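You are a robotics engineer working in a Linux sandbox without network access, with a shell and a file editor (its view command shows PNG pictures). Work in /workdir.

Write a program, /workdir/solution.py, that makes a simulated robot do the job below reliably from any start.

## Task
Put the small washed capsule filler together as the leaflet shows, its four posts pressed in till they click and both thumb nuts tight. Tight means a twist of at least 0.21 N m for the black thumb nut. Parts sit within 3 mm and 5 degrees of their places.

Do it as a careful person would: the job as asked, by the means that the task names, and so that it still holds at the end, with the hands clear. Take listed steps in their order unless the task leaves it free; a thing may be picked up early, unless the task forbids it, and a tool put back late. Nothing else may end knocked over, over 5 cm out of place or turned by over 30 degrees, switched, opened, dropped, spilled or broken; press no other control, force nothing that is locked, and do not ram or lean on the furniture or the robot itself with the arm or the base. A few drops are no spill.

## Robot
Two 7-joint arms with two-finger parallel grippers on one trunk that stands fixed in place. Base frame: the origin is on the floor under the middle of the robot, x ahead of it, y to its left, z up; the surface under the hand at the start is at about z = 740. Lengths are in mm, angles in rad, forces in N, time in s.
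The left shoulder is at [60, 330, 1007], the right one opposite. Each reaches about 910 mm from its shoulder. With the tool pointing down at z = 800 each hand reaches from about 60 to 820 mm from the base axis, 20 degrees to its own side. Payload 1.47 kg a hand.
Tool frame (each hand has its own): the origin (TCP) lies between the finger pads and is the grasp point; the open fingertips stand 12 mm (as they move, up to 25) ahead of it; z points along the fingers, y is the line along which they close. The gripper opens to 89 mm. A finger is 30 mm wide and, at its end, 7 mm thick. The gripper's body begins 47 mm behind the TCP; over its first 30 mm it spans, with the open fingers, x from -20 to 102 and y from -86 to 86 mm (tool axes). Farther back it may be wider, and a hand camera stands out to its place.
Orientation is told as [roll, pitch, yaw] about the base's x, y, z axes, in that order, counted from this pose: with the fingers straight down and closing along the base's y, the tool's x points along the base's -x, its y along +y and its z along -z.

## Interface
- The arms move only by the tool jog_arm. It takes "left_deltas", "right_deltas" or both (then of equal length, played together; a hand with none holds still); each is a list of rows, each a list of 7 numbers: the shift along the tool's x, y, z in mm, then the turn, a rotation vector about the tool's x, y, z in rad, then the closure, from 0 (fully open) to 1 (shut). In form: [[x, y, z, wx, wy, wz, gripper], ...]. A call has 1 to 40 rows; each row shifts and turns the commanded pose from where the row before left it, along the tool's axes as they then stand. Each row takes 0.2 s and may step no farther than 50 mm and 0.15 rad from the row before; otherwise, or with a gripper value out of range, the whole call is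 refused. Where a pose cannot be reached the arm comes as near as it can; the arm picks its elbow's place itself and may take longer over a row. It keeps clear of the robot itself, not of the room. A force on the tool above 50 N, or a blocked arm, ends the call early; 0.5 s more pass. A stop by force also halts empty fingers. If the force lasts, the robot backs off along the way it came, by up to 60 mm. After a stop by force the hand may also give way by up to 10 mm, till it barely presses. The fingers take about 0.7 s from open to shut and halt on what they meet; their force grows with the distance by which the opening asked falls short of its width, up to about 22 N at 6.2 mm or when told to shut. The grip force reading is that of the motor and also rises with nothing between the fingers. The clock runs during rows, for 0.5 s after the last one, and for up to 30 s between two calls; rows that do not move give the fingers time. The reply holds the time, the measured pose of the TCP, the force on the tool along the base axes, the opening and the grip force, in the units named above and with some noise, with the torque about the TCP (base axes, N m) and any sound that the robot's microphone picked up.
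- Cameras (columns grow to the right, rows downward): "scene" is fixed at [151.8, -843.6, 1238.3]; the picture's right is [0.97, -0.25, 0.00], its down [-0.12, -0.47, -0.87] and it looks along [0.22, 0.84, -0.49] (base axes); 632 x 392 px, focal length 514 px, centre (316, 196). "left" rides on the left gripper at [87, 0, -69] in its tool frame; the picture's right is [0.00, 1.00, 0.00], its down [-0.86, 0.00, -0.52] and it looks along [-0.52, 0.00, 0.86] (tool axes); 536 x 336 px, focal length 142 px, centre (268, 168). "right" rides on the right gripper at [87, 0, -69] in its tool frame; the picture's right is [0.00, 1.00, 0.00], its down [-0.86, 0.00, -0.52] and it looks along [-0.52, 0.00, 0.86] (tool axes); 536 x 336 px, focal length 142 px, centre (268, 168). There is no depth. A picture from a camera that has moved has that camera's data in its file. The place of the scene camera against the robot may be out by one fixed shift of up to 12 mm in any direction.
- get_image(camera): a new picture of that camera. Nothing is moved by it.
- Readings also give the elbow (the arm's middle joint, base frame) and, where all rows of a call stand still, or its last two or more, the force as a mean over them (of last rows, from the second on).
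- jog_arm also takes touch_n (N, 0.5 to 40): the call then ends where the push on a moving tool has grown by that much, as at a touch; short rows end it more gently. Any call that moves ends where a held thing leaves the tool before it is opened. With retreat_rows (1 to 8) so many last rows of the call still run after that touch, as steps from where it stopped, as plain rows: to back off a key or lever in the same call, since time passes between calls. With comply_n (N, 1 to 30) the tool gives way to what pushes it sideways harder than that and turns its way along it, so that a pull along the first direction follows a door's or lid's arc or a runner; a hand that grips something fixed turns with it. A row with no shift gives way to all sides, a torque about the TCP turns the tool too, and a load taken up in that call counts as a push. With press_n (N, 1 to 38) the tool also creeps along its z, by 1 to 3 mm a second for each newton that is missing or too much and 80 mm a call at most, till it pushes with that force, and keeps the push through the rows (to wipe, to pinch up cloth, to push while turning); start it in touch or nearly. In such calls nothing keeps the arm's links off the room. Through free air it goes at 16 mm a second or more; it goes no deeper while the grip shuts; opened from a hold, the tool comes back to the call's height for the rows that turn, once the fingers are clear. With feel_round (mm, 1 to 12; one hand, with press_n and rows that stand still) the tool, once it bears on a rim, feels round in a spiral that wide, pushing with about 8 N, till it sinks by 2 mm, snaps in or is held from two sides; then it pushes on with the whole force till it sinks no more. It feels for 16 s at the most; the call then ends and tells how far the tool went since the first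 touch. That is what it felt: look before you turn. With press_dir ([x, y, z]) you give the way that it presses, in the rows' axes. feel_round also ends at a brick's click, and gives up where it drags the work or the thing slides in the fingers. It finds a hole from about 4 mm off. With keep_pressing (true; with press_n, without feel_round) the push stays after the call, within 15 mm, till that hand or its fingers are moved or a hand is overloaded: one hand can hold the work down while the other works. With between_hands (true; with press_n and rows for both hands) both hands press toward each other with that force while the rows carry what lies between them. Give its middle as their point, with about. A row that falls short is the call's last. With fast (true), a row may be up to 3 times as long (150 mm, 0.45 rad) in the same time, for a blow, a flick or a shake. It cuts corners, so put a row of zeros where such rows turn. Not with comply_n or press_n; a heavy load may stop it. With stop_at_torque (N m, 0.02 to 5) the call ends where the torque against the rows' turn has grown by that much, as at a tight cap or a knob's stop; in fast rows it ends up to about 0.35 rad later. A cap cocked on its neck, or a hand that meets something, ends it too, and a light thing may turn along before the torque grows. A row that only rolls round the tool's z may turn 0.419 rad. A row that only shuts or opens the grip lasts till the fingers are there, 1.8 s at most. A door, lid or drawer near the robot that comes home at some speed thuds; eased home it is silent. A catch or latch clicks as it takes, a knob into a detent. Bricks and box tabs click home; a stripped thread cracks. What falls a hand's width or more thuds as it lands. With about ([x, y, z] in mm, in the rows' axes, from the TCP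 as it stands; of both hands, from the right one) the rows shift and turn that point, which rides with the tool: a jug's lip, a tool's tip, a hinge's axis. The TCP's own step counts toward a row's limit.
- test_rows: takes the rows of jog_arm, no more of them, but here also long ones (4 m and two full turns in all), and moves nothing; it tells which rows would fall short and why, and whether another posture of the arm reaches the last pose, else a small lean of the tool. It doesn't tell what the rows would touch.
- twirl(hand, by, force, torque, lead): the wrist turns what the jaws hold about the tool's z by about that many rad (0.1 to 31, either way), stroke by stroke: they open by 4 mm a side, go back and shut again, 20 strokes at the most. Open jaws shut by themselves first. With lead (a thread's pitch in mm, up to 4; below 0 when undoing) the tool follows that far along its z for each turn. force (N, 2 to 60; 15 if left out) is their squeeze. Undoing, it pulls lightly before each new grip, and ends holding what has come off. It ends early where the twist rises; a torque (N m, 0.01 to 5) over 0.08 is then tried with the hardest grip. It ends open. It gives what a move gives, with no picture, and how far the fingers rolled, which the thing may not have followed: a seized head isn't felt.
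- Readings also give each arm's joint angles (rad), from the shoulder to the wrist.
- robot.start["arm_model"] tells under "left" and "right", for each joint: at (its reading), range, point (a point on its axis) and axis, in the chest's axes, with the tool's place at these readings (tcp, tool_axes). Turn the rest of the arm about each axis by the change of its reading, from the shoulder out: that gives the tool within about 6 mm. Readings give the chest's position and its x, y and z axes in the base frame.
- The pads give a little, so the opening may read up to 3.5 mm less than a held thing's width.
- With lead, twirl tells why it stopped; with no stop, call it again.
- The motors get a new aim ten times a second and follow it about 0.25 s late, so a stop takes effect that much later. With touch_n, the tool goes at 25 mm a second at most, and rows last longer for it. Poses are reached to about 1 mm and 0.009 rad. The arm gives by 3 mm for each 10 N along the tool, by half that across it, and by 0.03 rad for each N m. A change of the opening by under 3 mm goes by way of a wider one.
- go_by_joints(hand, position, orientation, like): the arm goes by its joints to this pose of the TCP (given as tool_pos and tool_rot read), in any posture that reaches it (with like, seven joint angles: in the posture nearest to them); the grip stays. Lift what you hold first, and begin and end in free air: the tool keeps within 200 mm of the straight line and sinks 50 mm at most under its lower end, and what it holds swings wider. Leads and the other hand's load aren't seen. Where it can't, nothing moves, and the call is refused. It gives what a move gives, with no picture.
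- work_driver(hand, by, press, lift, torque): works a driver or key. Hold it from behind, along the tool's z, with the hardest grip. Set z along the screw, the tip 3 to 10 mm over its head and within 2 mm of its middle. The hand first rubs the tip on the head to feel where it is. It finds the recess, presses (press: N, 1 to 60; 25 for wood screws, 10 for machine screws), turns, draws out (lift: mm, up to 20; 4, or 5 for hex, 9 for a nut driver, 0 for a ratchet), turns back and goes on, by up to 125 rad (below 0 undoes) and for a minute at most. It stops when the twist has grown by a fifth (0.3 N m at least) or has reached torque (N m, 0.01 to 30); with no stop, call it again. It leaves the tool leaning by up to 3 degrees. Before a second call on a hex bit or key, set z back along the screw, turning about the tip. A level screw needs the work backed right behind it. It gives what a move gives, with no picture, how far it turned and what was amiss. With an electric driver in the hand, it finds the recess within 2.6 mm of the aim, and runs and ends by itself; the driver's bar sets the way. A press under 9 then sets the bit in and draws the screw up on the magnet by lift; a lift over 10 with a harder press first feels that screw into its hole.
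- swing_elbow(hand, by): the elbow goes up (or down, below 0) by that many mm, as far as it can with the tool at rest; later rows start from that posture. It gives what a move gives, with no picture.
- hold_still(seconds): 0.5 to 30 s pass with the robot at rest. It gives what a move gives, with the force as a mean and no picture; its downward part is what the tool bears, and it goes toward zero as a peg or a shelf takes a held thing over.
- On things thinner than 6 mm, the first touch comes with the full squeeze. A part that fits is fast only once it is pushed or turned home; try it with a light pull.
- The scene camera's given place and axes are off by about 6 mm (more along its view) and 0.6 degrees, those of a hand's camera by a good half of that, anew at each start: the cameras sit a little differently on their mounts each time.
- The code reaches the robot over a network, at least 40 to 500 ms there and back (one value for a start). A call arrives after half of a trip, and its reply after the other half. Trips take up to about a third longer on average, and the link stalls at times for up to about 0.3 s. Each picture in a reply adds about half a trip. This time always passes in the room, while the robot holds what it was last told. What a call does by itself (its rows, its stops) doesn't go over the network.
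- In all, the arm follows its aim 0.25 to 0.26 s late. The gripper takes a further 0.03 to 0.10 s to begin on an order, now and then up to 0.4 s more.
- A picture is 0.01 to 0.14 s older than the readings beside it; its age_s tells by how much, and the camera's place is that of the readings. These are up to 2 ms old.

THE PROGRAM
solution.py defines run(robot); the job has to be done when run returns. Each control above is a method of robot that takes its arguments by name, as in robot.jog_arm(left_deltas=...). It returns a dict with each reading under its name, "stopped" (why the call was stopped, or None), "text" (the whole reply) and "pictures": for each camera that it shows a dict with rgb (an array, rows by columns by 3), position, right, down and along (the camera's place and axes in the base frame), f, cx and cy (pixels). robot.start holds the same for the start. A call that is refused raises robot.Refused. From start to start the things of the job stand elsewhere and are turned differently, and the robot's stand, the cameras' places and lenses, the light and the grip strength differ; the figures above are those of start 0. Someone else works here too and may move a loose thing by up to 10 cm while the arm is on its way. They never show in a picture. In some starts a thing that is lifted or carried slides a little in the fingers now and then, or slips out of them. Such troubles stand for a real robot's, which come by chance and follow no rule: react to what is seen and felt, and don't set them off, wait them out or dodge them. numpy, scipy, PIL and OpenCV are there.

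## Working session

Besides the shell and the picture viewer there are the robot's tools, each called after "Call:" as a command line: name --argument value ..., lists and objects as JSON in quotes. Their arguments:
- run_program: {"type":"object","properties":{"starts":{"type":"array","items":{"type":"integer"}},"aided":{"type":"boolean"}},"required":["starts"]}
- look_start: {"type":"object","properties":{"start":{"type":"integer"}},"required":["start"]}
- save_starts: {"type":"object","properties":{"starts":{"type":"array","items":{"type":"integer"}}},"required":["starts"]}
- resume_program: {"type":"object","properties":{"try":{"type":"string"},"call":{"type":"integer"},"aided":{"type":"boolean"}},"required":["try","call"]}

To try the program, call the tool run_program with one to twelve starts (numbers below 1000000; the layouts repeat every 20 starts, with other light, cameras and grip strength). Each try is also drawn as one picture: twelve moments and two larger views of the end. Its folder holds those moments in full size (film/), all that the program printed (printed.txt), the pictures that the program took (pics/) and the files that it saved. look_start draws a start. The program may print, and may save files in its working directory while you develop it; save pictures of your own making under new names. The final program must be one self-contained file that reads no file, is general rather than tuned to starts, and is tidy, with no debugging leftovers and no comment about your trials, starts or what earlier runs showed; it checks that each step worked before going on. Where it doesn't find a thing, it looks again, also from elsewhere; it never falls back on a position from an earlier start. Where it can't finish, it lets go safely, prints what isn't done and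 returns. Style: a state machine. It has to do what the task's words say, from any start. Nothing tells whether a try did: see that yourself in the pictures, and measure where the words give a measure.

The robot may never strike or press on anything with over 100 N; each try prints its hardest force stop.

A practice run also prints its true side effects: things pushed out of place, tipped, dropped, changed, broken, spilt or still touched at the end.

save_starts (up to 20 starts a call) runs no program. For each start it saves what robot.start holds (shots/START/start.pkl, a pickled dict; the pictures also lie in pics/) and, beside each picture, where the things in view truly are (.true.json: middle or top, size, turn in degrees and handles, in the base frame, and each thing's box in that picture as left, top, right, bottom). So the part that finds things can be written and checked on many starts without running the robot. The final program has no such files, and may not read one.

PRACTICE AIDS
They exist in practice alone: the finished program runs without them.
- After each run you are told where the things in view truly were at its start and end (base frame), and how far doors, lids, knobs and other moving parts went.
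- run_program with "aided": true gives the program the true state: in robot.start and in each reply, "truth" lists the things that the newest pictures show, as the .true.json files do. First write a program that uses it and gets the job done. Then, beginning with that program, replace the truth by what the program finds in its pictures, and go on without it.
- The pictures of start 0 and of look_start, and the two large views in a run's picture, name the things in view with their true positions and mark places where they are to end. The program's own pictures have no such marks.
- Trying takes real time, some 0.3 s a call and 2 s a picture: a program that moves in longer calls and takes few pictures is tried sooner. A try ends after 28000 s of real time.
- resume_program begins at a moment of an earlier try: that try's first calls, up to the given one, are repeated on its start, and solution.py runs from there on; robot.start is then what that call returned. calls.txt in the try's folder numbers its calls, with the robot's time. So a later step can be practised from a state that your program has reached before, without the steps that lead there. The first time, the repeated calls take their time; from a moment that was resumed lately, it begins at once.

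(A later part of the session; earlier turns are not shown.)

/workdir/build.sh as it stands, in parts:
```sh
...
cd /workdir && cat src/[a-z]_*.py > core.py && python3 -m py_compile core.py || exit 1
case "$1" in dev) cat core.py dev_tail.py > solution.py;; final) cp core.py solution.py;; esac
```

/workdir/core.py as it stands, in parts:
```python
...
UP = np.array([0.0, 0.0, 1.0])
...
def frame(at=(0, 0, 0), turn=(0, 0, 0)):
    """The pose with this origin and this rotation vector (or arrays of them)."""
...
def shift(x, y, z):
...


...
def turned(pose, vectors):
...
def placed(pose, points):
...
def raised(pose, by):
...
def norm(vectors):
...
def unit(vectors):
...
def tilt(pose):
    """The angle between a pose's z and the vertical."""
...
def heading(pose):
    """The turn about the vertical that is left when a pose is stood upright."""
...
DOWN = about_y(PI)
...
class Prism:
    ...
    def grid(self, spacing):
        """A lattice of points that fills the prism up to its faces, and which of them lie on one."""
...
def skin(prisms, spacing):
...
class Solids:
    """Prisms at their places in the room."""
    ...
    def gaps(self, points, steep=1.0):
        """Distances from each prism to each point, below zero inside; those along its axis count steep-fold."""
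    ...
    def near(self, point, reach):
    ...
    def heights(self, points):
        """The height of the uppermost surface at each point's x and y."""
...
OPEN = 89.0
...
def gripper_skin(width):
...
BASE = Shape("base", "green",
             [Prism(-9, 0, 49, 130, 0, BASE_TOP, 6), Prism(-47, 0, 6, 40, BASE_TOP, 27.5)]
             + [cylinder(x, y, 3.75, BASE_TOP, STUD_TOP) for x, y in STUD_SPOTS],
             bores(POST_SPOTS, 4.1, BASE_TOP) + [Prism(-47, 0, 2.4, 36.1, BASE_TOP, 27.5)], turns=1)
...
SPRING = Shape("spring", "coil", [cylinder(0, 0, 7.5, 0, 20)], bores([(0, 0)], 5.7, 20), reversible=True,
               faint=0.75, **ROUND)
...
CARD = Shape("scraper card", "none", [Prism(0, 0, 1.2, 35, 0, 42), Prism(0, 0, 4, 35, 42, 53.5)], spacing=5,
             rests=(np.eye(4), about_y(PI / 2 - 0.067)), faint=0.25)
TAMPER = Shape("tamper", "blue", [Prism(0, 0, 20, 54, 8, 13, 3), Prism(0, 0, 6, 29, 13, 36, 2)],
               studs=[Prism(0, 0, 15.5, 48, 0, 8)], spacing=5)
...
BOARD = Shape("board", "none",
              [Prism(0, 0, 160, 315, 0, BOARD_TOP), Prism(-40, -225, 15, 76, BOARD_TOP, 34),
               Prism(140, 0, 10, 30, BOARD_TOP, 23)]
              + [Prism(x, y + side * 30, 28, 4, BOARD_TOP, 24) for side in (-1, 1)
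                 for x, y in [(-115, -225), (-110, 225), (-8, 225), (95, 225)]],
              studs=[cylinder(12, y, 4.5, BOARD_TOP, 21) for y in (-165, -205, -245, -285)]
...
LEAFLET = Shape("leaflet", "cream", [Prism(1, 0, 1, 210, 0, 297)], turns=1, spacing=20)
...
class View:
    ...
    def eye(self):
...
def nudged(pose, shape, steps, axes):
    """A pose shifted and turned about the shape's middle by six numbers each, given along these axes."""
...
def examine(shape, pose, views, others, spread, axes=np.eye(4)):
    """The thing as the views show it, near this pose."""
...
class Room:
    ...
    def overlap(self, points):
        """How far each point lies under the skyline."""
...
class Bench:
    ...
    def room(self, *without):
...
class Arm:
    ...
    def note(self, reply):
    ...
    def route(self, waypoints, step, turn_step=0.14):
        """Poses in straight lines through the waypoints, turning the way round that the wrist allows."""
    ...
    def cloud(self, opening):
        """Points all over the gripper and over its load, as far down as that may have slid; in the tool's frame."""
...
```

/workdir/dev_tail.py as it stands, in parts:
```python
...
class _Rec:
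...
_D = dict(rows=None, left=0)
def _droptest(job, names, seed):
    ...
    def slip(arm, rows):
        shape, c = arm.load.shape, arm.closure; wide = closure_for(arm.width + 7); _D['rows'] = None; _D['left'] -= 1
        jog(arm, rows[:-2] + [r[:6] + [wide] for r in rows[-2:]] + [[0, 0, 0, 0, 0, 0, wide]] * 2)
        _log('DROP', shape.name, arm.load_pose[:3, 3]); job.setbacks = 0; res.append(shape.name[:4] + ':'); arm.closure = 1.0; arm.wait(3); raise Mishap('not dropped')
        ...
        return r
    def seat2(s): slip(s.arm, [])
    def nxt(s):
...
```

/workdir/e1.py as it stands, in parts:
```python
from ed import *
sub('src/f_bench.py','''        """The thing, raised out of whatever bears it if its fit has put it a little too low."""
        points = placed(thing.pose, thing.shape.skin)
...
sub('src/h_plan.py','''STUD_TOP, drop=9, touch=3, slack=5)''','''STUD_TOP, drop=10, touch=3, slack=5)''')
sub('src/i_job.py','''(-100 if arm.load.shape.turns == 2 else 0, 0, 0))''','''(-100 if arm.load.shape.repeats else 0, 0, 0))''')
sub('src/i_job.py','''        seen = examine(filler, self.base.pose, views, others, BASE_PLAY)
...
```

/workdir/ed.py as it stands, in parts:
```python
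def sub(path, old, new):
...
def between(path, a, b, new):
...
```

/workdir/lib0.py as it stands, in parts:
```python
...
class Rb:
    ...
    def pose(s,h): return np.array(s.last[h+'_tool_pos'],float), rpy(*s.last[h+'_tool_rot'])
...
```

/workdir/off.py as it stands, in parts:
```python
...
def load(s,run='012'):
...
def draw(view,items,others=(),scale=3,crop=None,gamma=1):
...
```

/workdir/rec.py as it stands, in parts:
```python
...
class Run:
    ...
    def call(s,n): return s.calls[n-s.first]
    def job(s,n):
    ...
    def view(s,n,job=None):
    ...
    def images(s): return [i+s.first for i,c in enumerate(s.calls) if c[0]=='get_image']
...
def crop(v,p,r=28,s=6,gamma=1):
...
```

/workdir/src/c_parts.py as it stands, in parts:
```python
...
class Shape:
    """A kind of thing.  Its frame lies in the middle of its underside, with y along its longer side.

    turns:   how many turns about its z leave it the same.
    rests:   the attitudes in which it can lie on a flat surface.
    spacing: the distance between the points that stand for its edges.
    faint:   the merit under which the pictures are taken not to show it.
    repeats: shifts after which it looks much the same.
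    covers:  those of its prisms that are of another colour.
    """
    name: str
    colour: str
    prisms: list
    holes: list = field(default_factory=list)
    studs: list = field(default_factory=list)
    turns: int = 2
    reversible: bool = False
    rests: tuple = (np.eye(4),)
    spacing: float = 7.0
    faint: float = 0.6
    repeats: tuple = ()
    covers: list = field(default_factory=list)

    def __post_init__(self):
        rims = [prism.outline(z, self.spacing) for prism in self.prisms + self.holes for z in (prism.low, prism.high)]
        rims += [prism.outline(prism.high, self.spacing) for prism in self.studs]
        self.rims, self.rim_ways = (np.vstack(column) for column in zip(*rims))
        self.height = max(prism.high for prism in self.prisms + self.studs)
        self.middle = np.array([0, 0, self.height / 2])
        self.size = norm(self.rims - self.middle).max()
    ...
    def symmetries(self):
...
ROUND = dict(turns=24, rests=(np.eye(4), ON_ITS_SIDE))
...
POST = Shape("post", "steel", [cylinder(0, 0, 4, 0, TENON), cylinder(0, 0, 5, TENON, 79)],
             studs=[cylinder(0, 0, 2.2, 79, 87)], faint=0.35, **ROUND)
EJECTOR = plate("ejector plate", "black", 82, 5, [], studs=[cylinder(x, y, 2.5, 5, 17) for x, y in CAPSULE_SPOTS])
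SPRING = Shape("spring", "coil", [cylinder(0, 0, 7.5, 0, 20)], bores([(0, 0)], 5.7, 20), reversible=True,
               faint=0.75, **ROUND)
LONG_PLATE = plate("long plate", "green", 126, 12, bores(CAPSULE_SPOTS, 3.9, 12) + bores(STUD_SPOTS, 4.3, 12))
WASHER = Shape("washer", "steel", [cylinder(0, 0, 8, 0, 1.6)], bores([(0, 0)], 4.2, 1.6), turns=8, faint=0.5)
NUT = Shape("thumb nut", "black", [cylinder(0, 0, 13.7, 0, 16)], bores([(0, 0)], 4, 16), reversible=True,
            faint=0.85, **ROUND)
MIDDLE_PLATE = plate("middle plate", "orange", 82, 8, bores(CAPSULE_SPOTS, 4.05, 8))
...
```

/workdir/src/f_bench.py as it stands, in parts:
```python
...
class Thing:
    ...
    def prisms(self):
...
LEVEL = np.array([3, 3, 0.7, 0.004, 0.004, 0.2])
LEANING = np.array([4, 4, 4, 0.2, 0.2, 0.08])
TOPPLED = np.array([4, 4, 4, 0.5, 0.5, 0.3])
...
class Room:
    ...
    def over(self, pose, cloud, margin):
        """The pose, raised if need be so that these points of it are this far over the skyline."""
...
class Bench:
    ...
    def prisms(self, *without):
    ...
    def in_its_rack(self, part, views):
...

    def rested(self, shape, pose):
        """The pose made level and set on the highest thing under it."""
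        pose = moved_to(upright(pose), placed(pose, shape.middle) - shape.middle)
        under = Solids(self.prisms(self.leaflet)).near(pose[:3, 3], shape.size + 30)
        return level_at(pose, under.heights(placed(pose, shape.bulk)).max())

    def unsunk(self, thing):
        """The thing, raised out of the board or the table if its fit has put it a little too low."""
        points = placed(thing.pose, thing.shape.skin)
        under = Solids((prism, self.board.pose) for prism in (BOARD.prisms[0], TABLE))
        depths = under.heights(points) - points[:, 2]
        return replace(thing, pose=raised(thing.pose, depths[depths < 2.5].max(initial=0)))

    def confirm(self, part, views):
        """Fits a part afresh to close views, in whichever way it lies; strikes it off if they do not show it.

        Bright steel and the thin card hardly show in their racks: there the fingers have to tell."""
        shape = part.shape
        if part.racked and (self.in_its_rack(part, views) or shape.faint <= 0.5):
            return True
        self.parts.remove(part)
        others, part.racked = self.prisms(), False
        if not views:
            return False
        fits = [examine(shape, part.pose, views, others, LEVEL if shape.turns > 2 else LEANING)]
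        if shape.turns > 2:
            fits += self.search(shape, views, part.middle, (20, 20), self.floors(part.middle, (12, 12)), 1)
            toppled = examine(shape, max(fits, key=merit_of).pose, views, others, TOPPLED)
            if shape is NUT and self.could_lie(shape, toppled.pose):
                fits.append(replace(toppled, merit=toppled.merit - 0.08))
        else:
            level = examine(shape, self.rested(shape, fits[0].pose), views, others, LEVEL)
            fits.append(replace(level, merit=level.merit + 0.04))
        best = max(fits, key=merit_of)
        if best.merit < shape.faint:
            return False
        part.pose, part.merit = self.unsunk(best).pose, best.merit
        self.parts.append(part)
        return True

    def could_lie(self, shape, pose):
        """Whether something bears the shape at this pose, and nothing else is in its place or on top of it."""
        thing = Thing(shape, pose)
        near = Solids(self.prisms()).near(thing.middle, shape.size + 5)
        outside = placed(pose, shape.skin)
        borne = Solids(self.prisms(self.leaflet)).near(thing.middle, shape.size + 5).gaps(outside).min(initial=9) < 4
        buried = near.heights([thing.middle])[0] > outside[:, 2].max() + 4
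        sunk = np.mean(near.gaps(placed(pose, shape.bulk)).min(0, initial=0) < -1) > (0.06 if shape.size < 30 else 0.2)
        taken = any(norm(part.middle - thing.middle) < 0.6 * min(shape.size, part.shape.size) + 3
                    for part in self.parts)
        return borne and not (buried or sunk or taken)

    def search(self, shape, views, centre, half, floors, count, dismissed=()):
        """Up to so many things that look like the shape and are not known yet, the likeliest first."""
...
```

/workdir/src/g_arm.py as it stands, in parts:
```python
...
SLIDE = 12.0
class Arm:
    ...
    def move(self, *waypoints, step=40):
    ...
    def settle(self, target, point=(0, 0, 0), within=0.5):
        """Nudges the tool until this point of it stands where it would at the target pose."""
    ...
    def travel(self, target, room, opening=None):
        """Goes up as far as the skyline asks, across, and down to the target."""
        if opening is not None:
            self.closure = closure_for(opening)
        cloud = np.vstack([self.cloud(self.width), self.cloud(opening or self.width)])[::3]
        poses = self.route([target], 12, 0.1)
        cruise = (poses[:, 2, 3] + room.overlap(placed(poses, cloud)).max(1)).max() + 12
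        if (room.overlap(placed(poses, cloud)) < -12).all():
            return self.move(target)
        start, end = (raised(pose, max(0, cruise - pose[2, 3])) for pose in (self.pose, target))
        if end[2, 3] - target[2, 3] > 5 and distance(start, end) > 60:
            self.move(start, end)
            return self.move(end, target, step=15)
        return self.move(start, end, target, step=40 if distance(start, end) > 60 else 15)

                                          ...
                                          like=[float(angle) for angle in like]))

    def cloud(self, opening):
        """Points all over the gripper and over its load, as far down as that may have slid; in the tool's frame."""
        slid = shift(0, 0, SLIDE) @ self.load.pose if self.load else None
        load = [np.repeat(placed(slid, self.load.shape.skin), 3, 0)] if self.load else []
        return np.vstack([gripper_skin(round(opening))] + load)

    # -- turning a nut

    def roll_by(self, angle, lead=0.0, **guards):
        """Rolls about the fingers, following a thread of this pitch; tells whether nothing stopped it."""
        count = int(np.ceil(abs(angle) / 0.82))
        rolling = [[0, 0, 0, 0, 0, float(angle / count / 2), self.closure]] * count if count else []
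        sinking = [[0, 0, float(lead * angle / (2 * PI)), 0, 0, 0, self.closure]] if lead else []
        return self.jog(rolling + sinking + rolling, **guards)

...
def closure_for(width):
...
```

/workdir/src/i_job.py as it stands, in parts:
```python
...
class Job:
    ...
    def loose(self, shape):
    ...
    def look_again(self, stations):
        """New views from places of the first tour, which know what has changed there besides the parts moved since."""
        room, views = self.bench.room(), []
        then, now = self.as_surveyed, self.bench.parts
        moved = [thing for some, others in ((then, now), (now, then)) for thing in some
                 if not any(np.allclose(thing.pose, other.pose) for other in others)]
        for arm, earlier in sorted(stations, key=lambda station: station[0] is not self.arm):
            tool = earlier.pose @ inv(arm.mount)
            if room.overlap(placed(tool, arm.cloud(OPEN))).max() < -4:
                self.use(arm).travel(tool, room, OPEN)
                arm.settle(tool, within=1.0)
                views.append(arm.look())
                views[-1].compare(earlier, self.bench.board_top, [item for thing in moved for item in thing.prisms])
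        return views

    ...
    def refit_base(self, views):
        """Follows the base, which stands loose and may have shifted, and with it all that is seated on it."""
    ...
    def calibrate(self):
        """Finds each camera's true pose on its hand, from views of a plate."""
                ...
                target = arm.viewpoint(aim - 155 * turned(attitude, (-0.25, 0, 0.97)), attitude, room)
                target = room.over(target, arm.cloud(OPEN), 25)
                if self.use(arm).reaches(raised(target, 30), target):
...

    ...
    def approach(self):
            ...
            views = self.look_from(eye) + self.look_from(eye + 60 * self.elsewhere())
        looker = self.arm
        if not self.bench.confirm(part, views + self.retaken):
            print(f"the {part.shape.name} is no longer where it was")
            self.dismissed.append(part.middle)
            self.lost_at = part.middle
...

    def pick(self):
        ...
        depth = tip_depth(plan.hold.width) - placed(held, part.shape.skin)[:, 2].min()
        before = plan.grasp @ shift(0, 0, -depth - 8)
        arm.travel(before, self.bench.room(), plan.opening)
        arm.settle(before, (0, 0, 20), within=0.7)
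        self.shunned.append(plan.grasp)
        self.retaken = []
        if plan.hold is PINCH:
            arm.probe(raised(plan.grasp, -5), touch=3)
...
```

```bash
cd /workdir && cat > S <<'E'
#!/bin/sh
# S run from to : compact story
./L $1 ${2:-0} ${3:-99999} ' jog \| test \| go_ \| twi ' | sed 's/^\[\([0-9]*\) [0-9]*s\]/\1/; s/ wind \[[^]]*\]//; s/ goal \[.*//; s/ | before.*//; s/\(\.[0-9]\)[0-9]\([] ]\)/\1\2/g' | grep -v "CHOOSE\|RECOVER \|MISHAP\|CARRY\|base \[\|APPROACH\|PICK\|SEARCH\|SEAT\|CHECK\|stock\|PUSH_HOME${4:+\\|$4}" | awk '/ cand /{if($1==p&&++n>=1)next; if($1!=p)n=0; p=$1} {print}' | cut -c1-${W:-125}
E
chmod +x S; ./S 028_start1001 160; ./L 028_start1001 123 131 | grep jog | cut -c1-120; echo; ./L 028_start1003 130 133 | grep jog | cut -c1-120;  ./S 028_start1003 142;  ./S 028_start1007 140; for k in 1008 1010 1012 1013; do echo == $k; n=$(grep -m1 NEXT runs/028_start$k/log.txt | sed 's/^\[\([0-9]*\).*/\1/'); ./S 028_start$k $n; done
```

```text
161 plan left direct hold 9 open 24 18
162 plan left direct hold 5 open 24 18
167 cand post m0.4 [457.4 25.2 773.3] yaw55.5 tilt91.6 err[0.4 -11.7 -1.6] tt 90
167 confirm True post m0.5 [459.2 36.7 773.9] yaw51.7 tilt87.9 err[2.2 -0.2 -1.0] tt 90
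[124 184s] jog r 13 [463.2 78.1 836.9] [0. -0.71 -1.7] F [-0.7 0. -0.3] M 0.0 w 23.4 
[125 185s] jog r 3 [463.5 76.8 835.9] [0. -0.71 -1.7] F [0.1 0.3 -0.1] M -0.01 w 23.4 
[126 186s] jog r 4 [461.1 76.9 830.6] [0. -0.72 -1.71] F [-0.2 0.4 0.8] M -0.03 w 23.4 
[127 187s] jog r 2 [461. 75.8 829.7] [0. -0.72 -1.71] F [0.6 0.9 -0.7] M 0.01 w 23.4 
[128 188s] jog r 2 [460.7 75.2 827.3] [0. -0.73 -1.72] F [0.5 -0.1 0.] M 0.01 w 23.4 
[129 189s] jog r 2 [459.8 75.3 825.1] [0. -0.73 -1.72] F [-0.2 -0.2 -0.3] M 0.0 w 23.4 
[130 190s] jog r 1 [459.8 75.4 825.1] [0. -0.73 -1.72] F [-0.3 0.4 0.] M -0.01 w 23.4 
[131 191s] jog r 1 [459.3 74.9 824.1] [-0. -0.73 -1.72] F [-0.4 0.9 0.1] M 0.02 w 23.4 

[131 182s] jog r 2 [635. -105.8 807.3] [0.01 0. -1.57] F [0.2 0.1 0.6] M 0.01 w 28.3 
[132 183s] jog r 1 [636.5 -106.5 805.6] [0.01 0. -1.57] F [-0.7 1.4 -0.4] M 0.03 w 28.3 
[133 185s] jog r 9 {'touch_n': 4} [637.4 -105.9 786.9] [-0.01 0. -1.57] F [0.5 -1.7 1.2] M 0.01 w 28.3 {'stopped': 'row 
142 cand spring m0.9 [636.1 -106.3 762.0] yaw8.6 tilt0.0 err[0.1 -0.3 0.0] tt 0
142 confirm True spring m0.9 [636.1 -106.3 762.0] yaw8.6 tilt0.0 err[0.1 -0.3 0.0] tt 0
143 plan right direct hold 0 open 29.0 23.0
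148 >> pick: the fingers met something above the spring
151 plan right direct hold 0 open 29.0 23.0
157 cand spring m0.8 [636.2 -105.9 762.5] yaw-11.1 tilt0.1 err[0.2 0.0 0.5] tt 0
157 confirm True spring m0.8 [636.2 -105.9 762.5] yaw-11.1 tilt0.1 err[0.2 0.0 0.5] tt 0
158 plan right direct hold 0 open 29.0 23.0
163 RECOVERED spring
164 DROP spring [586.9 -74.8 847.5]
165 >> carry: the spring left the fingers
184 truth ((295.0, -34.0, 750.0), -1.0, 0) ((456.0, -338.0, 750.0), -166.0, 0) ((559.0, -339.0, 750.0), 25.0, 0) ((633.0, -10
184 cand spring m0.7 [632.2 -102.8 762.] yaw3.0 tilt0.0 err[-0.7 0.1 0.] tt 0
191 cand spring m0.9 [632.7 -102.8 762.0] yaw16.4 tilt0.1 err[-0.2 0.1 0.0] tt 0
191 confirm True spring m0.9 [632.7 -102.9 762.0] yaw13.2 tilt0.0 err[-0.2 0.1 0.0] tt 0
192 plan right direct hold 0 open 29.0 23.0
198 cand spring m0.9 [632.7 -102.7 762.0] yaw4.1 tilt0.0 err[-0.2 0.2 0.0] tt 0
198 confirm True spring m0.9 [632.8 -102.8 762.0] yaw15.1 tilt0.1 err[-0.1 0.1 0.0] tt 0
199 plan right direct hold 0 open 29.0 23.0
201 >> pick: the fingers met something above the spring
204 plan right direct hold 0 open 29.0 23.0
140 cand post m0.4 [463.8 28.3 772.5] yaw-76.6 tilt89.1 err[-0.1 -0.6 -2.4] tt 90
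140 confirm True post m0.4 [463.8 28.3 772.5] yaw-76.6 tilt89.1 err[-0.1 -0.6 -2.4] tt 90
140 plan NONE
140 >> approach: the post cannot be taken as it lies
140 plan NONE
146 cand post m0.4 [464.0 29.0 772.8] yaw-85.7 tilt88.4 err[0.0 0.0 -2.1] tt 90
146 confirm True post m0.4 [464.0 28.8 772.2] yaw-76.6 tilt89.0 err[0.0 -0.1 -2.7] tt 90
146 plan NONE
146 >> approach: the post cannot be taken as it lies
146 plan NONE
== 1008
89 cand spring m1.2 [391.3 -93.7 762.1] yaw13.6 tilt0.0 err[0.3 0.2 0.1] tt 0
89 confirm True spring m1.2 [391.2 -93.7 762.2] yaw15.8 tilt0.1 err[0.2 0.2 0.2] tt 0
89 NEXT spring
90 plan right direct hold 2 open 23.0 23.0
97 cand spring m1.0 [391.0 -93.8 762.] yaw6.5 tilt0.0 err[0.0 0.1 0.] tt 0
97 confirm True spring m1.0 [391.0 -93.8 762.] yaw6.5 tilt0.0 err[0.0 0.1 0.] tt 0
98 plan right direct hold 2 open 23.0 23.0
106 DROP spring [439.9 -38.5 865.3]
107 >> carry: the spring left the fingers
125 truth ((198.0, -67.0, 750.0), -115.0, 0) ((361.0, 40.0, 762.0), -24.0, 0) ((377.0, -265.0, 750.0), 34.0, 0) ((403.0, -82.
125 cand spring m1.0 [402.8 -82.6 762.8] yaw-9.2 tilt0.1 err[-0.1 -0.6 0.8] tt 0
126 plan right direct hold 5 open 29.0 23.0
131 cand spring m1.1 [402.4 -82.6 762.8] yaw6.9 tilt0.2 err[-0.5 -0.6 0.8] tt 0
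131 confirm True spring m1.1 [402.4 -82.6 762.8] yaw6.9 tilt0.2 err[-0.5 -0.6 0.8] tt 0
132 plan right direct hold 5 open 29.0 23.0
138 RECOVERED spring
139 DROP spring [402.7 -82.1 845.5]
140 >> carry: the spring left the fingers
142 plan right direct hold 5 open 29.0 23.0
148 cand spring m1.0 [399.7 -83.5 762.3] yaw-6.3 tilt0.1 err[-0.2 0.4 0.3] tt 0
148 confirm True spring m1.0 [399.8 -83.5 763.0] yaw2.5 tilt0.3 err[-0.1 0.4 1.0] tt 0
149 plan right direct hold 6 open 29.0 23.0
154 RECOVERED spring
154 SET_DOWN spring
162 NEXT thumb
163 plan right direct hold 0 open 40.8 34.8
169 cand thumb nut m1.3 [419.0 -187.7 760.1] yaw-12.7 tilt0.0 
169 confirm True thumb nut m1.3 [419.0 -187.7 760.1] yaw-12.7 tilt0.0 
170 plan right direct hold 0 open 40.8 34.8
179 DROP thumb nut [445.3 -52.0 850.2]
180 >> carry: the thumb nut left the fingers
194 truth
194 cand thumb nut m1.1 [435.0 -83.9 760.8] yaw7.8 tilt0.0 
195 plan right direct hold 10 open 32.2 34.8
202 cand thumb nut m1.0 [435.1 -84.0 760.6] yaw27.9 tilt0.0 
202 confirm True thumb nut m1.0 [435.1 -84.0 760.6] yaw27.9 tilt0.0 
== 1010
106 cand spring m1.0 [295.4 -284.1 750.8] yaw11.2 tilt0.1 err[0.4 0.8 0.8] tt 0
106 confirm True spring m1.0 [295.4 -284.1 750.9] yaw11.5 tilt0.2 err[0.4 0.8 0.9] tt 0
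106 NEXT tamper
107 plan right direct hold 0 open 26 20
113 confirm True tamper m1.1 [610.2 -265.0 770.] yaw-0.1 tilt0.0 err[0.2 -0.0 0.] tt 0
114 plan right direct hold 0 open 26 20
121 DROP tamper [547.2 -39.3 863.]
122 >> carry: the tamper left the fingers
136 truth ((551.0, -48.0, 788.0), -90.0, 0)
136 cand tamper m0.4 [578.8 -81.4 778.3] yaw90.2 tilt20.8 
142 confirm False tamper m0.4 [578.8 -81.4 778.3] yaw90.2 tilt20.8 
177 truth ((551.0, -48.0, 788.0), -90.0, 0)
177 cand tamper m0.4 [558.4 -80.2 785.6] yaw94.2 tilt10.8 
183 confirm False tamper m0.4 [558.4 -80.2 785.6] yaw94.2 tilt10.8 
228 cand tamper m0.7 [550.7 10.4 791.5] yaw-180.0 tilt4.9 
== 1012
89 cand spring m0.9 [335.2 -265.1 748.6] yaw88.3 tilt90.1 err[-0.7 0.8 1.6] tt 90
89 confirm True spring m0.9 [335.3 -265.2 748.6] yaw88.8 tilt90.1 err[-0.6 0.8 1.6] tt 90
89 NEXT post
90 plan right direct hold 0 open 24 18
95 confirm True post m0.7 [344.9 -105.1 795.5] yaw0.0 tilt0.0 err[-0.0 -0.1 0.5] tt 0
96 plan right direct hold 0 open 24 18
104 DROP post [462.7 -10.9 820.1]
105 >> carry: the post left the fingers
127 truth ((345.0, -185.0, 795.0), -90.0, 0) ((345.0, -145.0, 795.0), -90.0, 0) ((461.0, -13.0, 803.0), -85.0, 5)
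127 cand post m0.7 [463.2 -13.2 808.5] yaw-1.9 tilt12.1 err[2.2 -0.2 5.5] tt 5
128 plan right direct hold 0 open 24 18
133 cand post m0.7 [461.4 -12.6 802.7] yaw-3.1 tilt5.0 err[0.4 0.3 -0.2] tt 5
133 confirm True post m0.7 [461.4 -12.6 802.7] yaw-3.1 tilt5.0 err[0.4 0.3 -0.2] tt 5
134 plan right direct hold 0 open 24 18
140 RECOVERED post
141 DROP post [462.9 -9.5 799.0]
142 >> carry: not dropped
145 load shift [0. 0. 0.] [0. 0. -0.] post m0.4 [463.6 -9.5 840.6] yaw-60.0 tilt1.2
146 DROP post [462.9 -9.7 797.8]
147 >> seat: not dropped
152 load shift [0. 0. 0.] [-0. 0. 0.] post m0.3 [464.8 -11.9 842.3] yaw-60.2 tilt0.1
153 DROP post [463.2 -10.3 799.2]
154 >> seat: not dropped
157 load shift [0. 0. 0.] [0. 0. -0.] post m0.4 [460.1 -4.4 836.1] yaw-59.1 tilt6.9
158 DROP post [461.5 -4.7 799.1]
159 >> seat: not dropped
160 SET_DOWN post
168 >> set_down: the right arm does not get to its pose
171 SET_DOWN post
184 plan right direct hold 0 open 24 18
190 cand post m0.6 [465.7 -25.4 802.4] yaw0.3 tilt8.7 err[2.7 -15.4 0.4] tt 0
190 confirm True post m0.7 [463.8 -7.6 801.4] yaw18.2 tilt4.5 err[0.8 2.3 -0.5] tt 0
== 1013
127 cand spring m1.3 [560.7 -37.7 750.1] yaw-24.3 tilt0.1 err[0.7 0.2 0.1] tt 0
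127 confirm True spring m1.3 [560.7 -37.7 750.1] yaw-24.3 tilt0.1 err[0.7 0.2 0.1] tt 0
127 NEXT spring
128 plan left direct hold 0 open 29.0 23.0
134 cand spring m1.0 [526.9 -62.2 762.0] yaw-6.1 tilt0.1 err[0.9 0.8 0.0] tt 0
134 confirm True spring m1.0 [526.9 -62.2 762.0] yaw-6.1 tilt0.1 err[0.9 0.8 0.0] tt 0
135 plan left direct hold 0 open 29.0 23.0
141 DROP spring [527.2 -61.1 778.6]
142 >> pick: the spring left the fingers
146 plan left direct hold 0 open 29.0 23.0
152 cand spring m1.0 [527.0 -62.5 762.] yaw-2.2 tilt0.0 err[0.0 0.4 0.] tt 0
152 confirm True spring m1.0 [527.0 -62.5 762.] yaw-2.2 tilt0.0 err[0.0 0.4 0.] tt 0
153 plan left direct hold 0 open 29.0 23.0
161 RECOVERED spring
163 load shift [0. 0. 0.] [0. 0. 0.] spring m1.0 [464.1 -59.0 883.7] yaw120.4 tilt3.3 err[0.1 -0.0 0.7] tt 1
164 DROP spring [464.2 -59.5 872.8]
165 >> seat: the spring left the fingers
186 truth ((436.0, -230.0, 762.0), 134.0, 0) ((464.0, -60.0, 780.0), 151.0, 0) ((556.0, -287.0, 750.0), 95.0, 0) ((560.0, -38
186 cand spring m1.4 [463.9 -60.0 780.2] yaw-3.0 tilt0.1 err[-0.0 -0.0 0.2] tt 0
187 plan right direct hold 0 open 29.0 23.0
192 cand spring m1.2 [463.7 -60.1 780.0] yaw-30.3 tilt0.3 err[-0.2 0.8 0.0] tt 0
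192 confirm True spring m1.2 [463.7 -60.1 780.0] yaw-30.3 tilt0.3 err[-0.2 0.8 0.0] tt 0
193 plan right direct hold 0 open 29.0 23.0
198 RECOVERED spring
198 SET_DOWN spring
204 NEXT thumb
205 plan right direct hold 0 open 40.8 34.8
211 cand thumb nut m0.4 [451.2 -359.5 748.0] yaw9.0 tilt0.1 
211 confirm False thumb nut m1.4 [451.1 -359.6 748.3] yaw15.2 tilt0.1 
211 >> the thumb nut is no longer where it was
223 truth
223 cand thumb nut m1.3 [510.4 -343.4 748.0] yaw-3.8 tilt0.1 
224 plan right direct hold 0 open 40.8 34.8
229 cand thumb nut m1.2 [510.6 -343.4 748.0] yaw2.0 tilt0.1 
229 confirm True thumb nut m1.2 [510.6 -343.4 748.0] yaw2.0 tilt0.1 
230 plan right direct hold 0 open 40.8 34.8
236 DROP thumb nut [474.5 -206.0 848.7]
237 >> carry: the thumb nut left the fingers
256 truth
256 cand thumb nut m0.9 [455. -255.2 765.5] yaw66.5 tilt90.0 
```

```bash
cd /workdir && python3 - <<'E'
from rec import *
R=Run('028_start1003')
J=R.job(130); ims=[]
for n in [i for i in R.images() if 123<i<131]:
    v=R.view(n); im=draw(v,[(BOARD,J.bench.board.pose),(LEAFLET,J.bench.leaflet.pose)]+[(p.shape,p.pose) for p in J.bench.parts if p.shape in (SPRING,TAMPER,CARD)])
    ims+= [cv2.resize(v.rgb,None,fx=im.shape[1]/536,fy=im.shape[1]/536,interpolation=cv2.INTER_CUBIC),im]
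print(ims[0].shape); grid(ims,'v/a.png',2,800/ims[0].shape[1])
E
./L 028_start1003 143 163 | grep "touch_n" | cut -c1-140; ./L 028_start1003 199 203 | grep "jog" | cut -c1-140
```

```text
(1008, 1608, 3)
[148 202s] jog r 9 {'touch_n': 4} [635.8 -105.8 794.6] [0. -0. -2.09] F [-0.3 -0.3 0.7] M -0.02 w 28.3 {'stopped': 'row 6 (right hand): TOUC
[161 217s] jog r 9 {'touch_n': 4} [635.9 -106.1 780.9] [0. 0. -2.62] F [-0.2 0. 0.3] M -0.01 w 28.4 
[200 274s] jog r 2 [632.3 -102.7 804.2] [0. 0. -1.05] F [0.6 0.3 -0.4] M 0.02 w 29.0 
[201 276s] jog r 9 {'touch_n': 4} [632.7 -102.9 794.7] [0. 0. -1.05] F [-0.5 -0.4 0.9] M 0.02 w 29.0 {'stopped': 'row 6 (right hand): TOUCH
[202 277s] jog r 3 [632.6 -103.7 812.1] [0. 0. -1.05] F [0.3 0.5 0.8] M 0.02 w 29.0 
[203 279s] jog r 1 [632.8 -102.7 811.1] [0. 0. -1.05] F [0.6 -0.9 -0.5] M 0.05 w 29.0 
```

View /workdir/v/a.png

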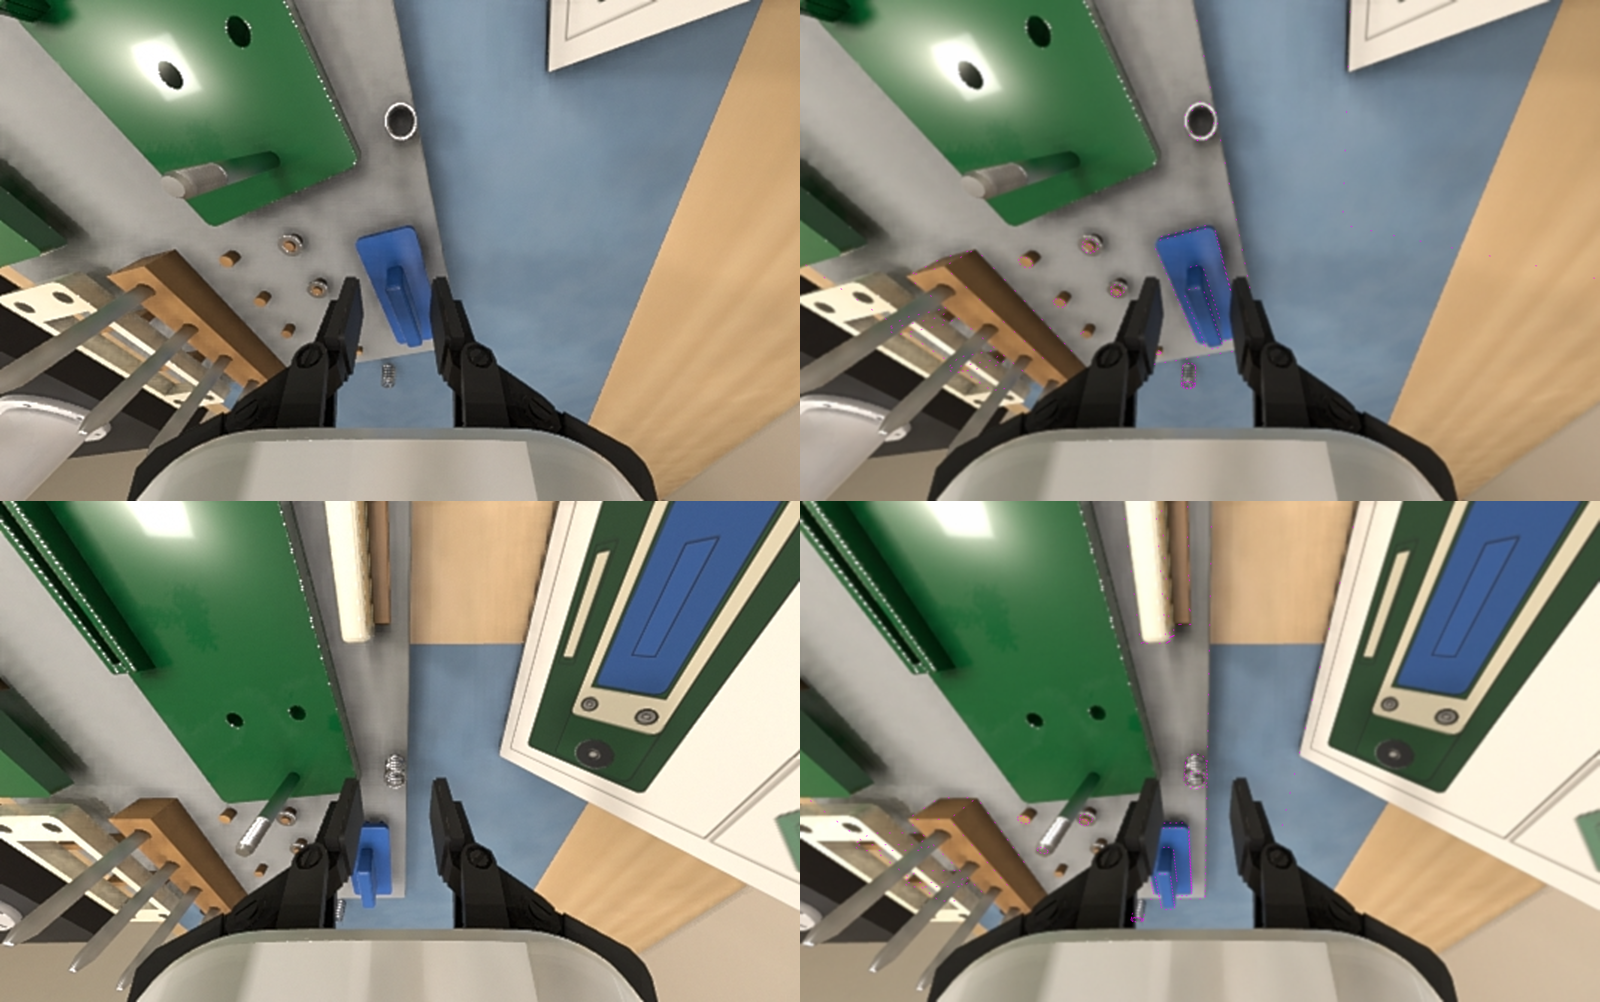

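```bash
cd /workdir && python3 - <<'E'
from rec import *
R=Run('028_start1003')
J=R.job(130); ims=[]
print(R.images())
P=J.base.pose
for n in R.images():
    if n>60 and n<131:
        v=R.view(n)
        if norm((v.eye-P[:3,3])[:2])<170:
            t=examine(BASE,P,[v],[],np.array([8,8,.3,.002,.002,.1])); print(n,t.pose[:3,3],round(np.degrees(heading(t.pose)),1),round(t.merit,2))
print(P[:3,3])
E
./L 028_start1003 90 101 | cut -c1-150
```

```text
[5, 8, 11, 14, 17, 21, 24, 27, 30, 33, 36, 39, 42, 45, 48, 51, 54, 57, 60, 63, 66, 69, 72, 75, 78, 82, 85, 89, 92, 105, 107, 110, 112, 115, 119, 122, 126, 129, 139, 142, 154, 157, 171, 174, 177, 180, 184, 188, 191, 195, 198, 207, 210]
63 [544.4   10.34 751.69] -0.0 1.52
66 [544.79  10.29 751.63] -0.1 1.41
82 [544.76  10.72 751.93] -0.2 1.23
85 [544.76  10.45 752.17] -0.1 1.45
89 [557.26   6.8  751.71] 6.2 1.25
110 [558.27   6.75 751.58] 6.4 1.37
112 [557.46   6.53 751.68] 6.4 1.36
115 [557.8    6.32 751.6 ] 6.3 1.48
119 [551.06 -16.83 751.71] -4.8 0.84
122 [558.6    7.3  752.17] 6.1 1.39
126 [558.29   6.93 752.17] 5.9 1.24
129 [557.28   6.19 751.53] 6.5 1.45
[544.71  10.21 752.  ]
[90 125s] jog r 5 [642.1 -109.1 856.8] [-0.01 -0. 2.88] F [0. -1.2 -0.9] M 0.0 w 40.2 
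[91 127s] jog r 4 [641. -109.5 814.9] [0. 0.01 2.87] F [0.6 -0.6 0.2] M -0.04 w 40.2 
[92 127s] cand spring m1.07 [640.79 -108.56 762.02] yaw-14.0 tilt0.1 err[-0.21 0.44 0.02] tt 0
[92 127s] confirm True spring m1.08 [640.79 -108.54 762.01] yaw22.9 tilt0.1 err[-0.21 0.46 0.01] tt 0
[93 127s] plan right direct hold 0 open 29.0 23.0 wind [3.77 3.9] goal [562.68 -59.79 774.7]
[93 127s] PICK spring
[94 130s] jog r 2 [639.9 -108.1 804.9] [0. -0. 2.88] F [0.1 -0.4 0.9] M 0.01 w 29.1 
[95 130s] jog r 1 [640.9 -108.4 805.4] [0. -0. 2.88] F [0.1 0.6 0.8] M -0.01 w 29.1 
[96 133s] jog r 9 {'touch_n': 4} [640.8 -109. 779.5] [-0.01 0.01 2.88] F [-0.7 -0.6 0.7] M 0.01 w 29.1 
[97 134s] jog r 2 [640.5 -108.2 779.] [-0.01 0. 2.88] F [0.6 0.2 0.5] M -0.01 w 14.8 
[98 135s] jog r 4 [640.3 -108.8 805.9] [-0.01 0. 2.88] F [1. 0.8 -0.4] M -0.02 w 14.8 
[98 135s] CARRY spring
[99 137s] jog r 5 [601. -84.5 861.2] [0. 0. 2.87] F [-0.4 0.9 0.4] M 0.04 w 21.9 
[99 137s] DROP spring [601.42 -84.61 834.21]
[100 138s] jog r 3 [601. -84.5 861.1] [0. 0. 2.87] F [-0.4 -0.2 0.6] M -0.03 w 0.0 
[100 138s] MISHAP the spring left the fingers
[100 138s] >> carry: the spring left the fingers
[100 138s] RECOVER spring
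[101 140s] jog r 2 [601. -84.5 861.1] [0. 0. 2.87] F [0.2 0.1 0.5] M -0.02 w 40.4 
[101 140s] CHOOSE spring
[101 140s] SEARCH spring
```

```bash
cd /workdir && ./L 028_start1003 80 89 ' cand ' | cut -c1-150;  python3 - <<'E'
from rec import *
R=Run('028_start1003')
J=R.job(85); A=J.arms[1]; room=J.bench.room()
for n in (87,88):
    A.note(R.call(n-1)[2] if 'right_tool_pos' in R.call(n-1)[2] else R.call(84)[2]); p=A.pose
    for r in R.call(n)[1].get('right_deltas',[]):
        p=p@frame(r[:3],r[3:6]); print(n,p[:3,3],round(heading(p@DOWN),2),round(room.solids.gaps(placed(p,gripper_skin(60))).min(),1))
print(R.call(84)[2]['right_joint angles'],R.call(88)[2]['right_joint angles'], R.call(88)[2]['right_elbow'])
E
```

```text
[80 117s] jog r 8 [555.8 -105.3 847.7] [0.01 0. -3.14] F [0.1 -0.3 -0.3] M -0.03 w 88.7 
[81 119s] jog r 4 [552.6 -108.2 805.9] [0. -0. -3.14] F [0.2 0.3 0.6] M 0.01 w 88.7 
[84 121s] jog r 2 [504.3 -66. 807.4] [-0.01 0.01 3.14] F [0.1 0. 0.2] M 0.0 w 88.7 
[85 121s] confirm True spring m1.29 [640.93 -108.79 762.22] yaw10.2 tilt0.0 err[-0.07 0.21 0.22] tt 0
[85 121s] NEXT spring
[85 121s] CHOOSE
[85 121s] APPROACH spring
[86 121s] plan right direct hold 0 open 29.0 23.0 wind [3.77 3.9] goal [562.68 -59.79 774.7]
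[88 123s] jog r 2 [557.9 -83.5 814.9] [0.01 -0. 2.88] F [-2.2 0.4 1.5] M -0.08 w 40.2 
87 [558.18 -84.34 845.41] 2.88 6.5
87 [558.18 -84.34 815.41] 2.88 6.0
88 [531.24 -75.17 811.41] 3.01 1.9
88 [558.18 -84.34 815.41] 2.88 6.0
[0.922, 0.403, -0.403, 2.047, 0.236, 0.726, 0.372] [0.859, 0.518, -0.445, 1.855, 0.284, 0.838, 0.536] [199.6, -202.1, 1236.7]
```

```bash
cd /workdir && python3 - <<'E'
from rec import *
R=Run('028_start1003')
J=R.job(85); A=J.arms[1]; room=J.bench.room()
A.note(R.call(84)[2]); p0=A.pose; A.note(R.call(88)[2]); p1=A.pose; A.pose=p0
stud=placed(J.base.pose,(0,-112,70)); print(stud, room.overlap(stud[None]), J.base in J.bench.parts)
for p in A.route([p1],12,.1):
    c=placed(p,np.vstack([A.cloud(89),A.cloud(40)])); print(p[:3,3], room.overlap(c).max(), room.overlap(c[::3]).max(), room.solids.gaps(c).min(), c[:,2].min())
print(BASE.skin[BASE.skin[:,2]>40])
E
```

```text
[ 544.66 -101.79  822.  ] [0.] True
[504.3 -66.  807.4] -4.036821518993065 -4.036821518993065 9.977902314722154 783.3018254356401
[515.02 -69.5  808.9 ] 36.986260843001446 36.986260843001446 12.562669473955044 784.8980392705116
[525.74 -73.   810.4 ] 35.464261699478925 35.464261699478925 3.0766973392273274 786.4620872416762
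[536.46 -76.5  811.9 ] 33.92362853256964 33.92362853256964 -2.9212441555019026 787.9075714542274
[547.18 -80.   813.4 ] 32.373311930944965 32.36881182929426 -1.5231893244197874 789.3352900129743
[557.9 -83.5 814.9] 30.82276185678711 30.82276185678711 -2.741889220725002 790.739244709678
[[  -2.65 -114.65   43.85]
 [  -2.65 -114.65   52.57]
 [  -2.65 -114.65   61.28]
 [  -2.65 -114.65   70.  ]
 [   2.65 -114.65   43.85]
 [   2.65 -114.65   52.57]
 [   2.65 -114.65   61.28]
 [   2.65 -114.65   70.  ]
 [  -2.65 -109.35   43.85]
 [  -2.65 -109.35   52.57]
 [  -2.65 -109.35   61.28]
 [  -2.65 -109.35   70.  ]
 [   2.65 -109.35   43.85]
 [   2.65 -109.35   52.57]
 [   2.65 -109.35   61.28]
 [   2.65 -109.35   70.  ]
 [  -2.65  109.35   43.85]
 [  -2.65  109.35   52.57]
 [  -2.65  109.35   61.28]
 [  -2.65  109.35   70.  ]
 [   2.65  109.35   43.85]
 [   2.65  109.35   52.57]
 [   2.65  109.35   61.28]
 [   2.65  109.35   70.  ]
 [  -2.65  114.65   43.85]
 [  -2.65  114.65   52.57]
 [  -2.65  114.65   61.28]
 [  -2.65  114.65   70.  ]
 [   2.65  114.65   43.85]
 [   2.65  114.65   52.57]
 [   2.65  114.65   61.28]
 [   2.65  114.65   70.  ]]
```

```bash
cd /workdir
python3 - <<'E'
from ed import *
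import re
between('src/g_arm.py','    def cloud(self, opening):','    # -- turning a nut','''    def cloud(self):
        """Points all over the gripper, in the tool's frame: on the way to the opening asked for, or with its load as
        far down as that may have slid."""
        if self.load:
            slid = placed(shift(0, 0, SLIDE) @ self.load.pose, self.load.shape.skin)
            return np.vstack([gripper_skin(round(self.width))[::2], slid])
        widths = np.linspace(self.width, OPEN * (1 - self.closure), 3)
        return np.vstack([gripper_skin(width)[::2] for width in set(np.round(widths))])

''')
sub('src/g_arm.py','''        cloud = np.vstack([self.cloud(self.width), self.cloud(opening or self.width)])[::3]
        poses = self.route([target], 12, 0.1)
        cruise = (poses[:, 2, 3] + room.overlap(placed(poses, cloud)).max(1)).max() + 12
        if (room.overlap(placed(poses, cloud)) < -12).all():
            return self.move(target)
''','''        poses = self.route([target], 12, 0.1)
        lacking = room.overlap(placed(poses, self.cloud())).max(1) + 12
        if (lacking < 0).all():
            return self.move(target)
        cruise = (poses[:, 2, 3] + lacking).max()
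''')
for f in ('src/g_arm.py','src/i_job.py'):
    s=open(f).read(); s=re.sub(r'\.cloud\((self\.width|arm\.width|self\.arm\.width)\)','.cloud()',s); open(f,'w').write(s)
sub('src/i_job.py','room.over(target, arm.cloud(OPEN), 25)','room.over(target, arm.cloud(), 25)')
sub('src/i_job.py','placed(tool, arm.cloud(OPEN))','placed(tool, gripper_skin(OPEN))')
sub('src/i_job.py','''        before = plan.grasp @ shift(0, 0, -depth - 8)
        arm.travel(before, self.bench.room(), plan.opening)
        arm.settle(before, (0, 0, 20), within=0.7)
        self.shunned.append(plan.grasp)
        self.retaken = []
''','''        before = plan.grasp @ shift(0, 0, -depth - 8)
        self.shunned.append(plan.grasp)
        self.retaken = []
        arm.travel(before, self.bench.room(), plan.opening)
        arm.settle(before, (0, 0, 20), within=0.7)
''')
sub('src/i_job.py','''        looker = self.arm
''','''        looker = self.arm
        if self.setbacks and norm(part.middle - self.base.middle) < BASE.size + 60:
            self.refit_base(views)
''')
between('src/f_bench.py','    def rested(self, shape, pose):','    def could_lie(self, shape, pose):','''    def rested(self, shape, pose):
        """The pose tipped into the nearest attitude of rest, and set on the highest thing that is under its middle."""
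        ups = turned(pose, [(rest @ symmetry)[2, :3] for rest in shape.rests for symmetry in shape.symmetries()])
        up = ups[np.argmax(ups[:, 2])]
        tipping = np.arccos(min(up[2], 1)) * unit(np.cross(up, UP))
        pose = nudged(pose, shape, np.append(np.zeros(3), tipping), np.eye(4))
        middle, lowest = placed(pose, shape.middle), placed(pose, shape.skin)[:, 2].min()
        floors = Solids(self.prisms(self.leaflet)).near(middle, shape.size + 30).heights(placed(pose, shape.bulk))
        floors = floors[floors < middle[2] + 2]
        return raised(pose, floors.max() - lowest) if len(floors) else pose

    def unsunk(self, thing):
        """The thing, raised out of what bears it if its fit has put it a little too low."""
        points = placed(thing.pose, thing.shape.skin)
        depths = Solids(self.prisms(self.leaflet)).near(thing.middle, thing.shape.size).heights(points) - points[:, 2]
        return replace(thing, pose=raised(thing.pose, depths[depths < 2.5].max(initial=0)))

    def confirm(self, part, views):
        """Fits a part afresh to close views, in whichever way it lies; strikes it off if they do not show it.

        Bright steel and the thin card hardly show in their racks: there the fingers have to tell."""
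        shape = part.shape
        if part.racked and (self.in_its_rack(part, views) or shape.faint <= 0.5):
            return True
        self.parts.remove(part)
        others, part.racked = self.prisms(), False
        if not views:
            return False
        fits = [examine(shape, part.pose, views, others, LEVEL if shape.size < 30 else LEANING)]
        if shape.size < 30:
            fits += self.search(shape, views, part.middle, (20, 20), self.floors(part.middle, (12, 12)), 1)
        free = max(fits, key=merit_of)
        level = examine(shape, self.rested(shape, free.pose), views, others, LEVEL)
        if level.merit < 1.1:
            toppled = examine(shape, free.pose, views, others, TOPPLED)
            free = max([free] + [toppled] * self.could_lie(shape, toppled.pose), key=merit_of)
        best = self.unsunk(free) if free.merit > level.merit + shape.vague else level
        if best.merit < shape.faint:
            return False
        part.pose, part.merit = best.pose, best.merit
        self.parts.append(part)
        return True

''')
sub('src/f_bench.py','''        return borne and not (buried or sunk or taken)''','''        return bool(borne and not (buried or sunk or taken))''')
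sub('src/f_bench.py','''                    for part in self.parts)
''','''                    for part in self.parts if part.shape.size < 2 * shape.size)
''')
sub('src/c_parts.py','''    repeats: shifts''','''    vague:   by how much the merit must rise for it to be taken to lean.
    repeats: shifts''')
sub('src/c_parts.py','''    faint: float = 0.6
''','''    faint: float = 0.6
    vague: float = 0.04
''')
sub('src/c_parts.py','faint=0.35, **ROUND)','faint=0.35, vague=0.12, **ROUND)')
sub('src/c_parts.py','faint=0.75, **ROUND)','faint=0.75, vague=0.2, **ROUND)')
sub('src/c_parts.py','faint=0.85, **ROUND)','faint=0.85, vague=0.08, **ROUND)')
sub('src/c_parts.py','turns=8, faint=0.5)','turns=8, faint=0.5,\n               vague=0.12)')
sub('dev_tail.py',"    def seat2(s): slip(s.arm, [])","    def seat2(s): _D['rows'] = None; s.arm.move(shift(*rng.uniform(-25, 25, 2), 35) @ s.arm.pose); slip(s.arm, [])")
sub('dev_tail.py',"wide = closure_for(arm.width + 7)","wide = closure_for(min(arm.width + 12, 88))")
E
./build.sh dev; cat > t8.py <<'E'
# re-run confirm offline at logged moments
from rec import *
import time
def again(run,n,shape=None):
    R=Run(run); J=R.job(n); part=J.part; ims=[i for i in R.images() if n-8<=i<=n][-2:]
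    k=min(j for j in R.jobs if j>=n) if any(j>=n for j in R.jobs) else R.jobs[-1]
    return R,ims
for run,n,job in (('028_start1001',122,123),('028_start1001',151,123),('028_start1007',140,134),('028_start1007',146,134),('028_start1012',133,134),('028_start1005',121,122),('028_start1008',202,None)):
    R=Run(run)
    try: J=R.job(job or n)
    except Exception as e: print(run,e); continue
    V=[R.view(i,J) for i in R.images() if i<=n][-2:]
    sh=J.place.shape; part=min(J.loose(sh),key=lambda p:norm((p.middle-V[-1].tool[:3,3])[:2])); t0=time.time()
    ok=J.bench.confirm(part,V); T=[t for t in V[-1].truth if norm(part.middle-t['centre'])<12]
    print(run,n,ok,round(part.merit,2),part.middle,round(np.degrees(tilt(part.pose)),1),[(t['centre'],t['tilt']) for t in T],f'{time.time()-t0:.1f}s')
E
OMP_NUM_THREADS=1 python3 t8.py
```

```text
028_start1001 122 True 0.55 [456.7   36.32 775.4 ] 89.9 [([457.0, 37.0, 775.0], 90)] 1.4s
028_start1001 151 True 0.38 [462.34  34.34 775.21] 90.0 [([457.0, 37.0, 775.0], 90)] 1.4s
028_start1007 140 False 0.56 [463.92  29.62 775.33] 89.9 [([464.0, 29.0, 775.0], 90)] 1.0s
028_start1007 146 True 0.46 [464.11  29.77 773.76] 89.9 [([464.0, 29.0, 775.0], 90)] 1.0s
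028_start1012 133 True 0.7 [461.64 -12.55 805.12] 4.9 [([461.0, -13.0, 803.0], 5)] 0.9s
028_start1005 121 True 1.34 [ 623.38 -290.03  777.  ] 7.6 [([624.0, -290.0, 777.0], 8)] 1.2s
028_start1008 202 True 1.05 [435.73 -83.64 762.76] 7.1 [] 1.4s
```

```bash
cd /workdir && python3 - <<'E'
from rec import *
ims=[]
for run,ns,p in (('028_start1001',(119,122,148,151),(457,37,775)),('028_start1007',(137,140,143,146),(464,29,775))):
    R=Run(run); J=R.job(ns[1]); print([i for i in R.images() if i>115])
    I=[i for i in R.images() if i>ns[0]-3][:4]
    for n in I:
        v=R.view(n,J); ims.append(crop(v,p,55,3.5))
R=Run('028_start1008'); J=R.job(202)
for n in R.images()[-4:]:
    v=R.view(n,J); ims.append(crop(v,(435,-84,760),55,3.5))
grid(ims,'v/a.png',4,1)
E
```

```text
[116, 119, 122, 149, 151, 165, 167]
[119, 121, 124, 127, 130, 134, 138, 140, 143, 146]
```

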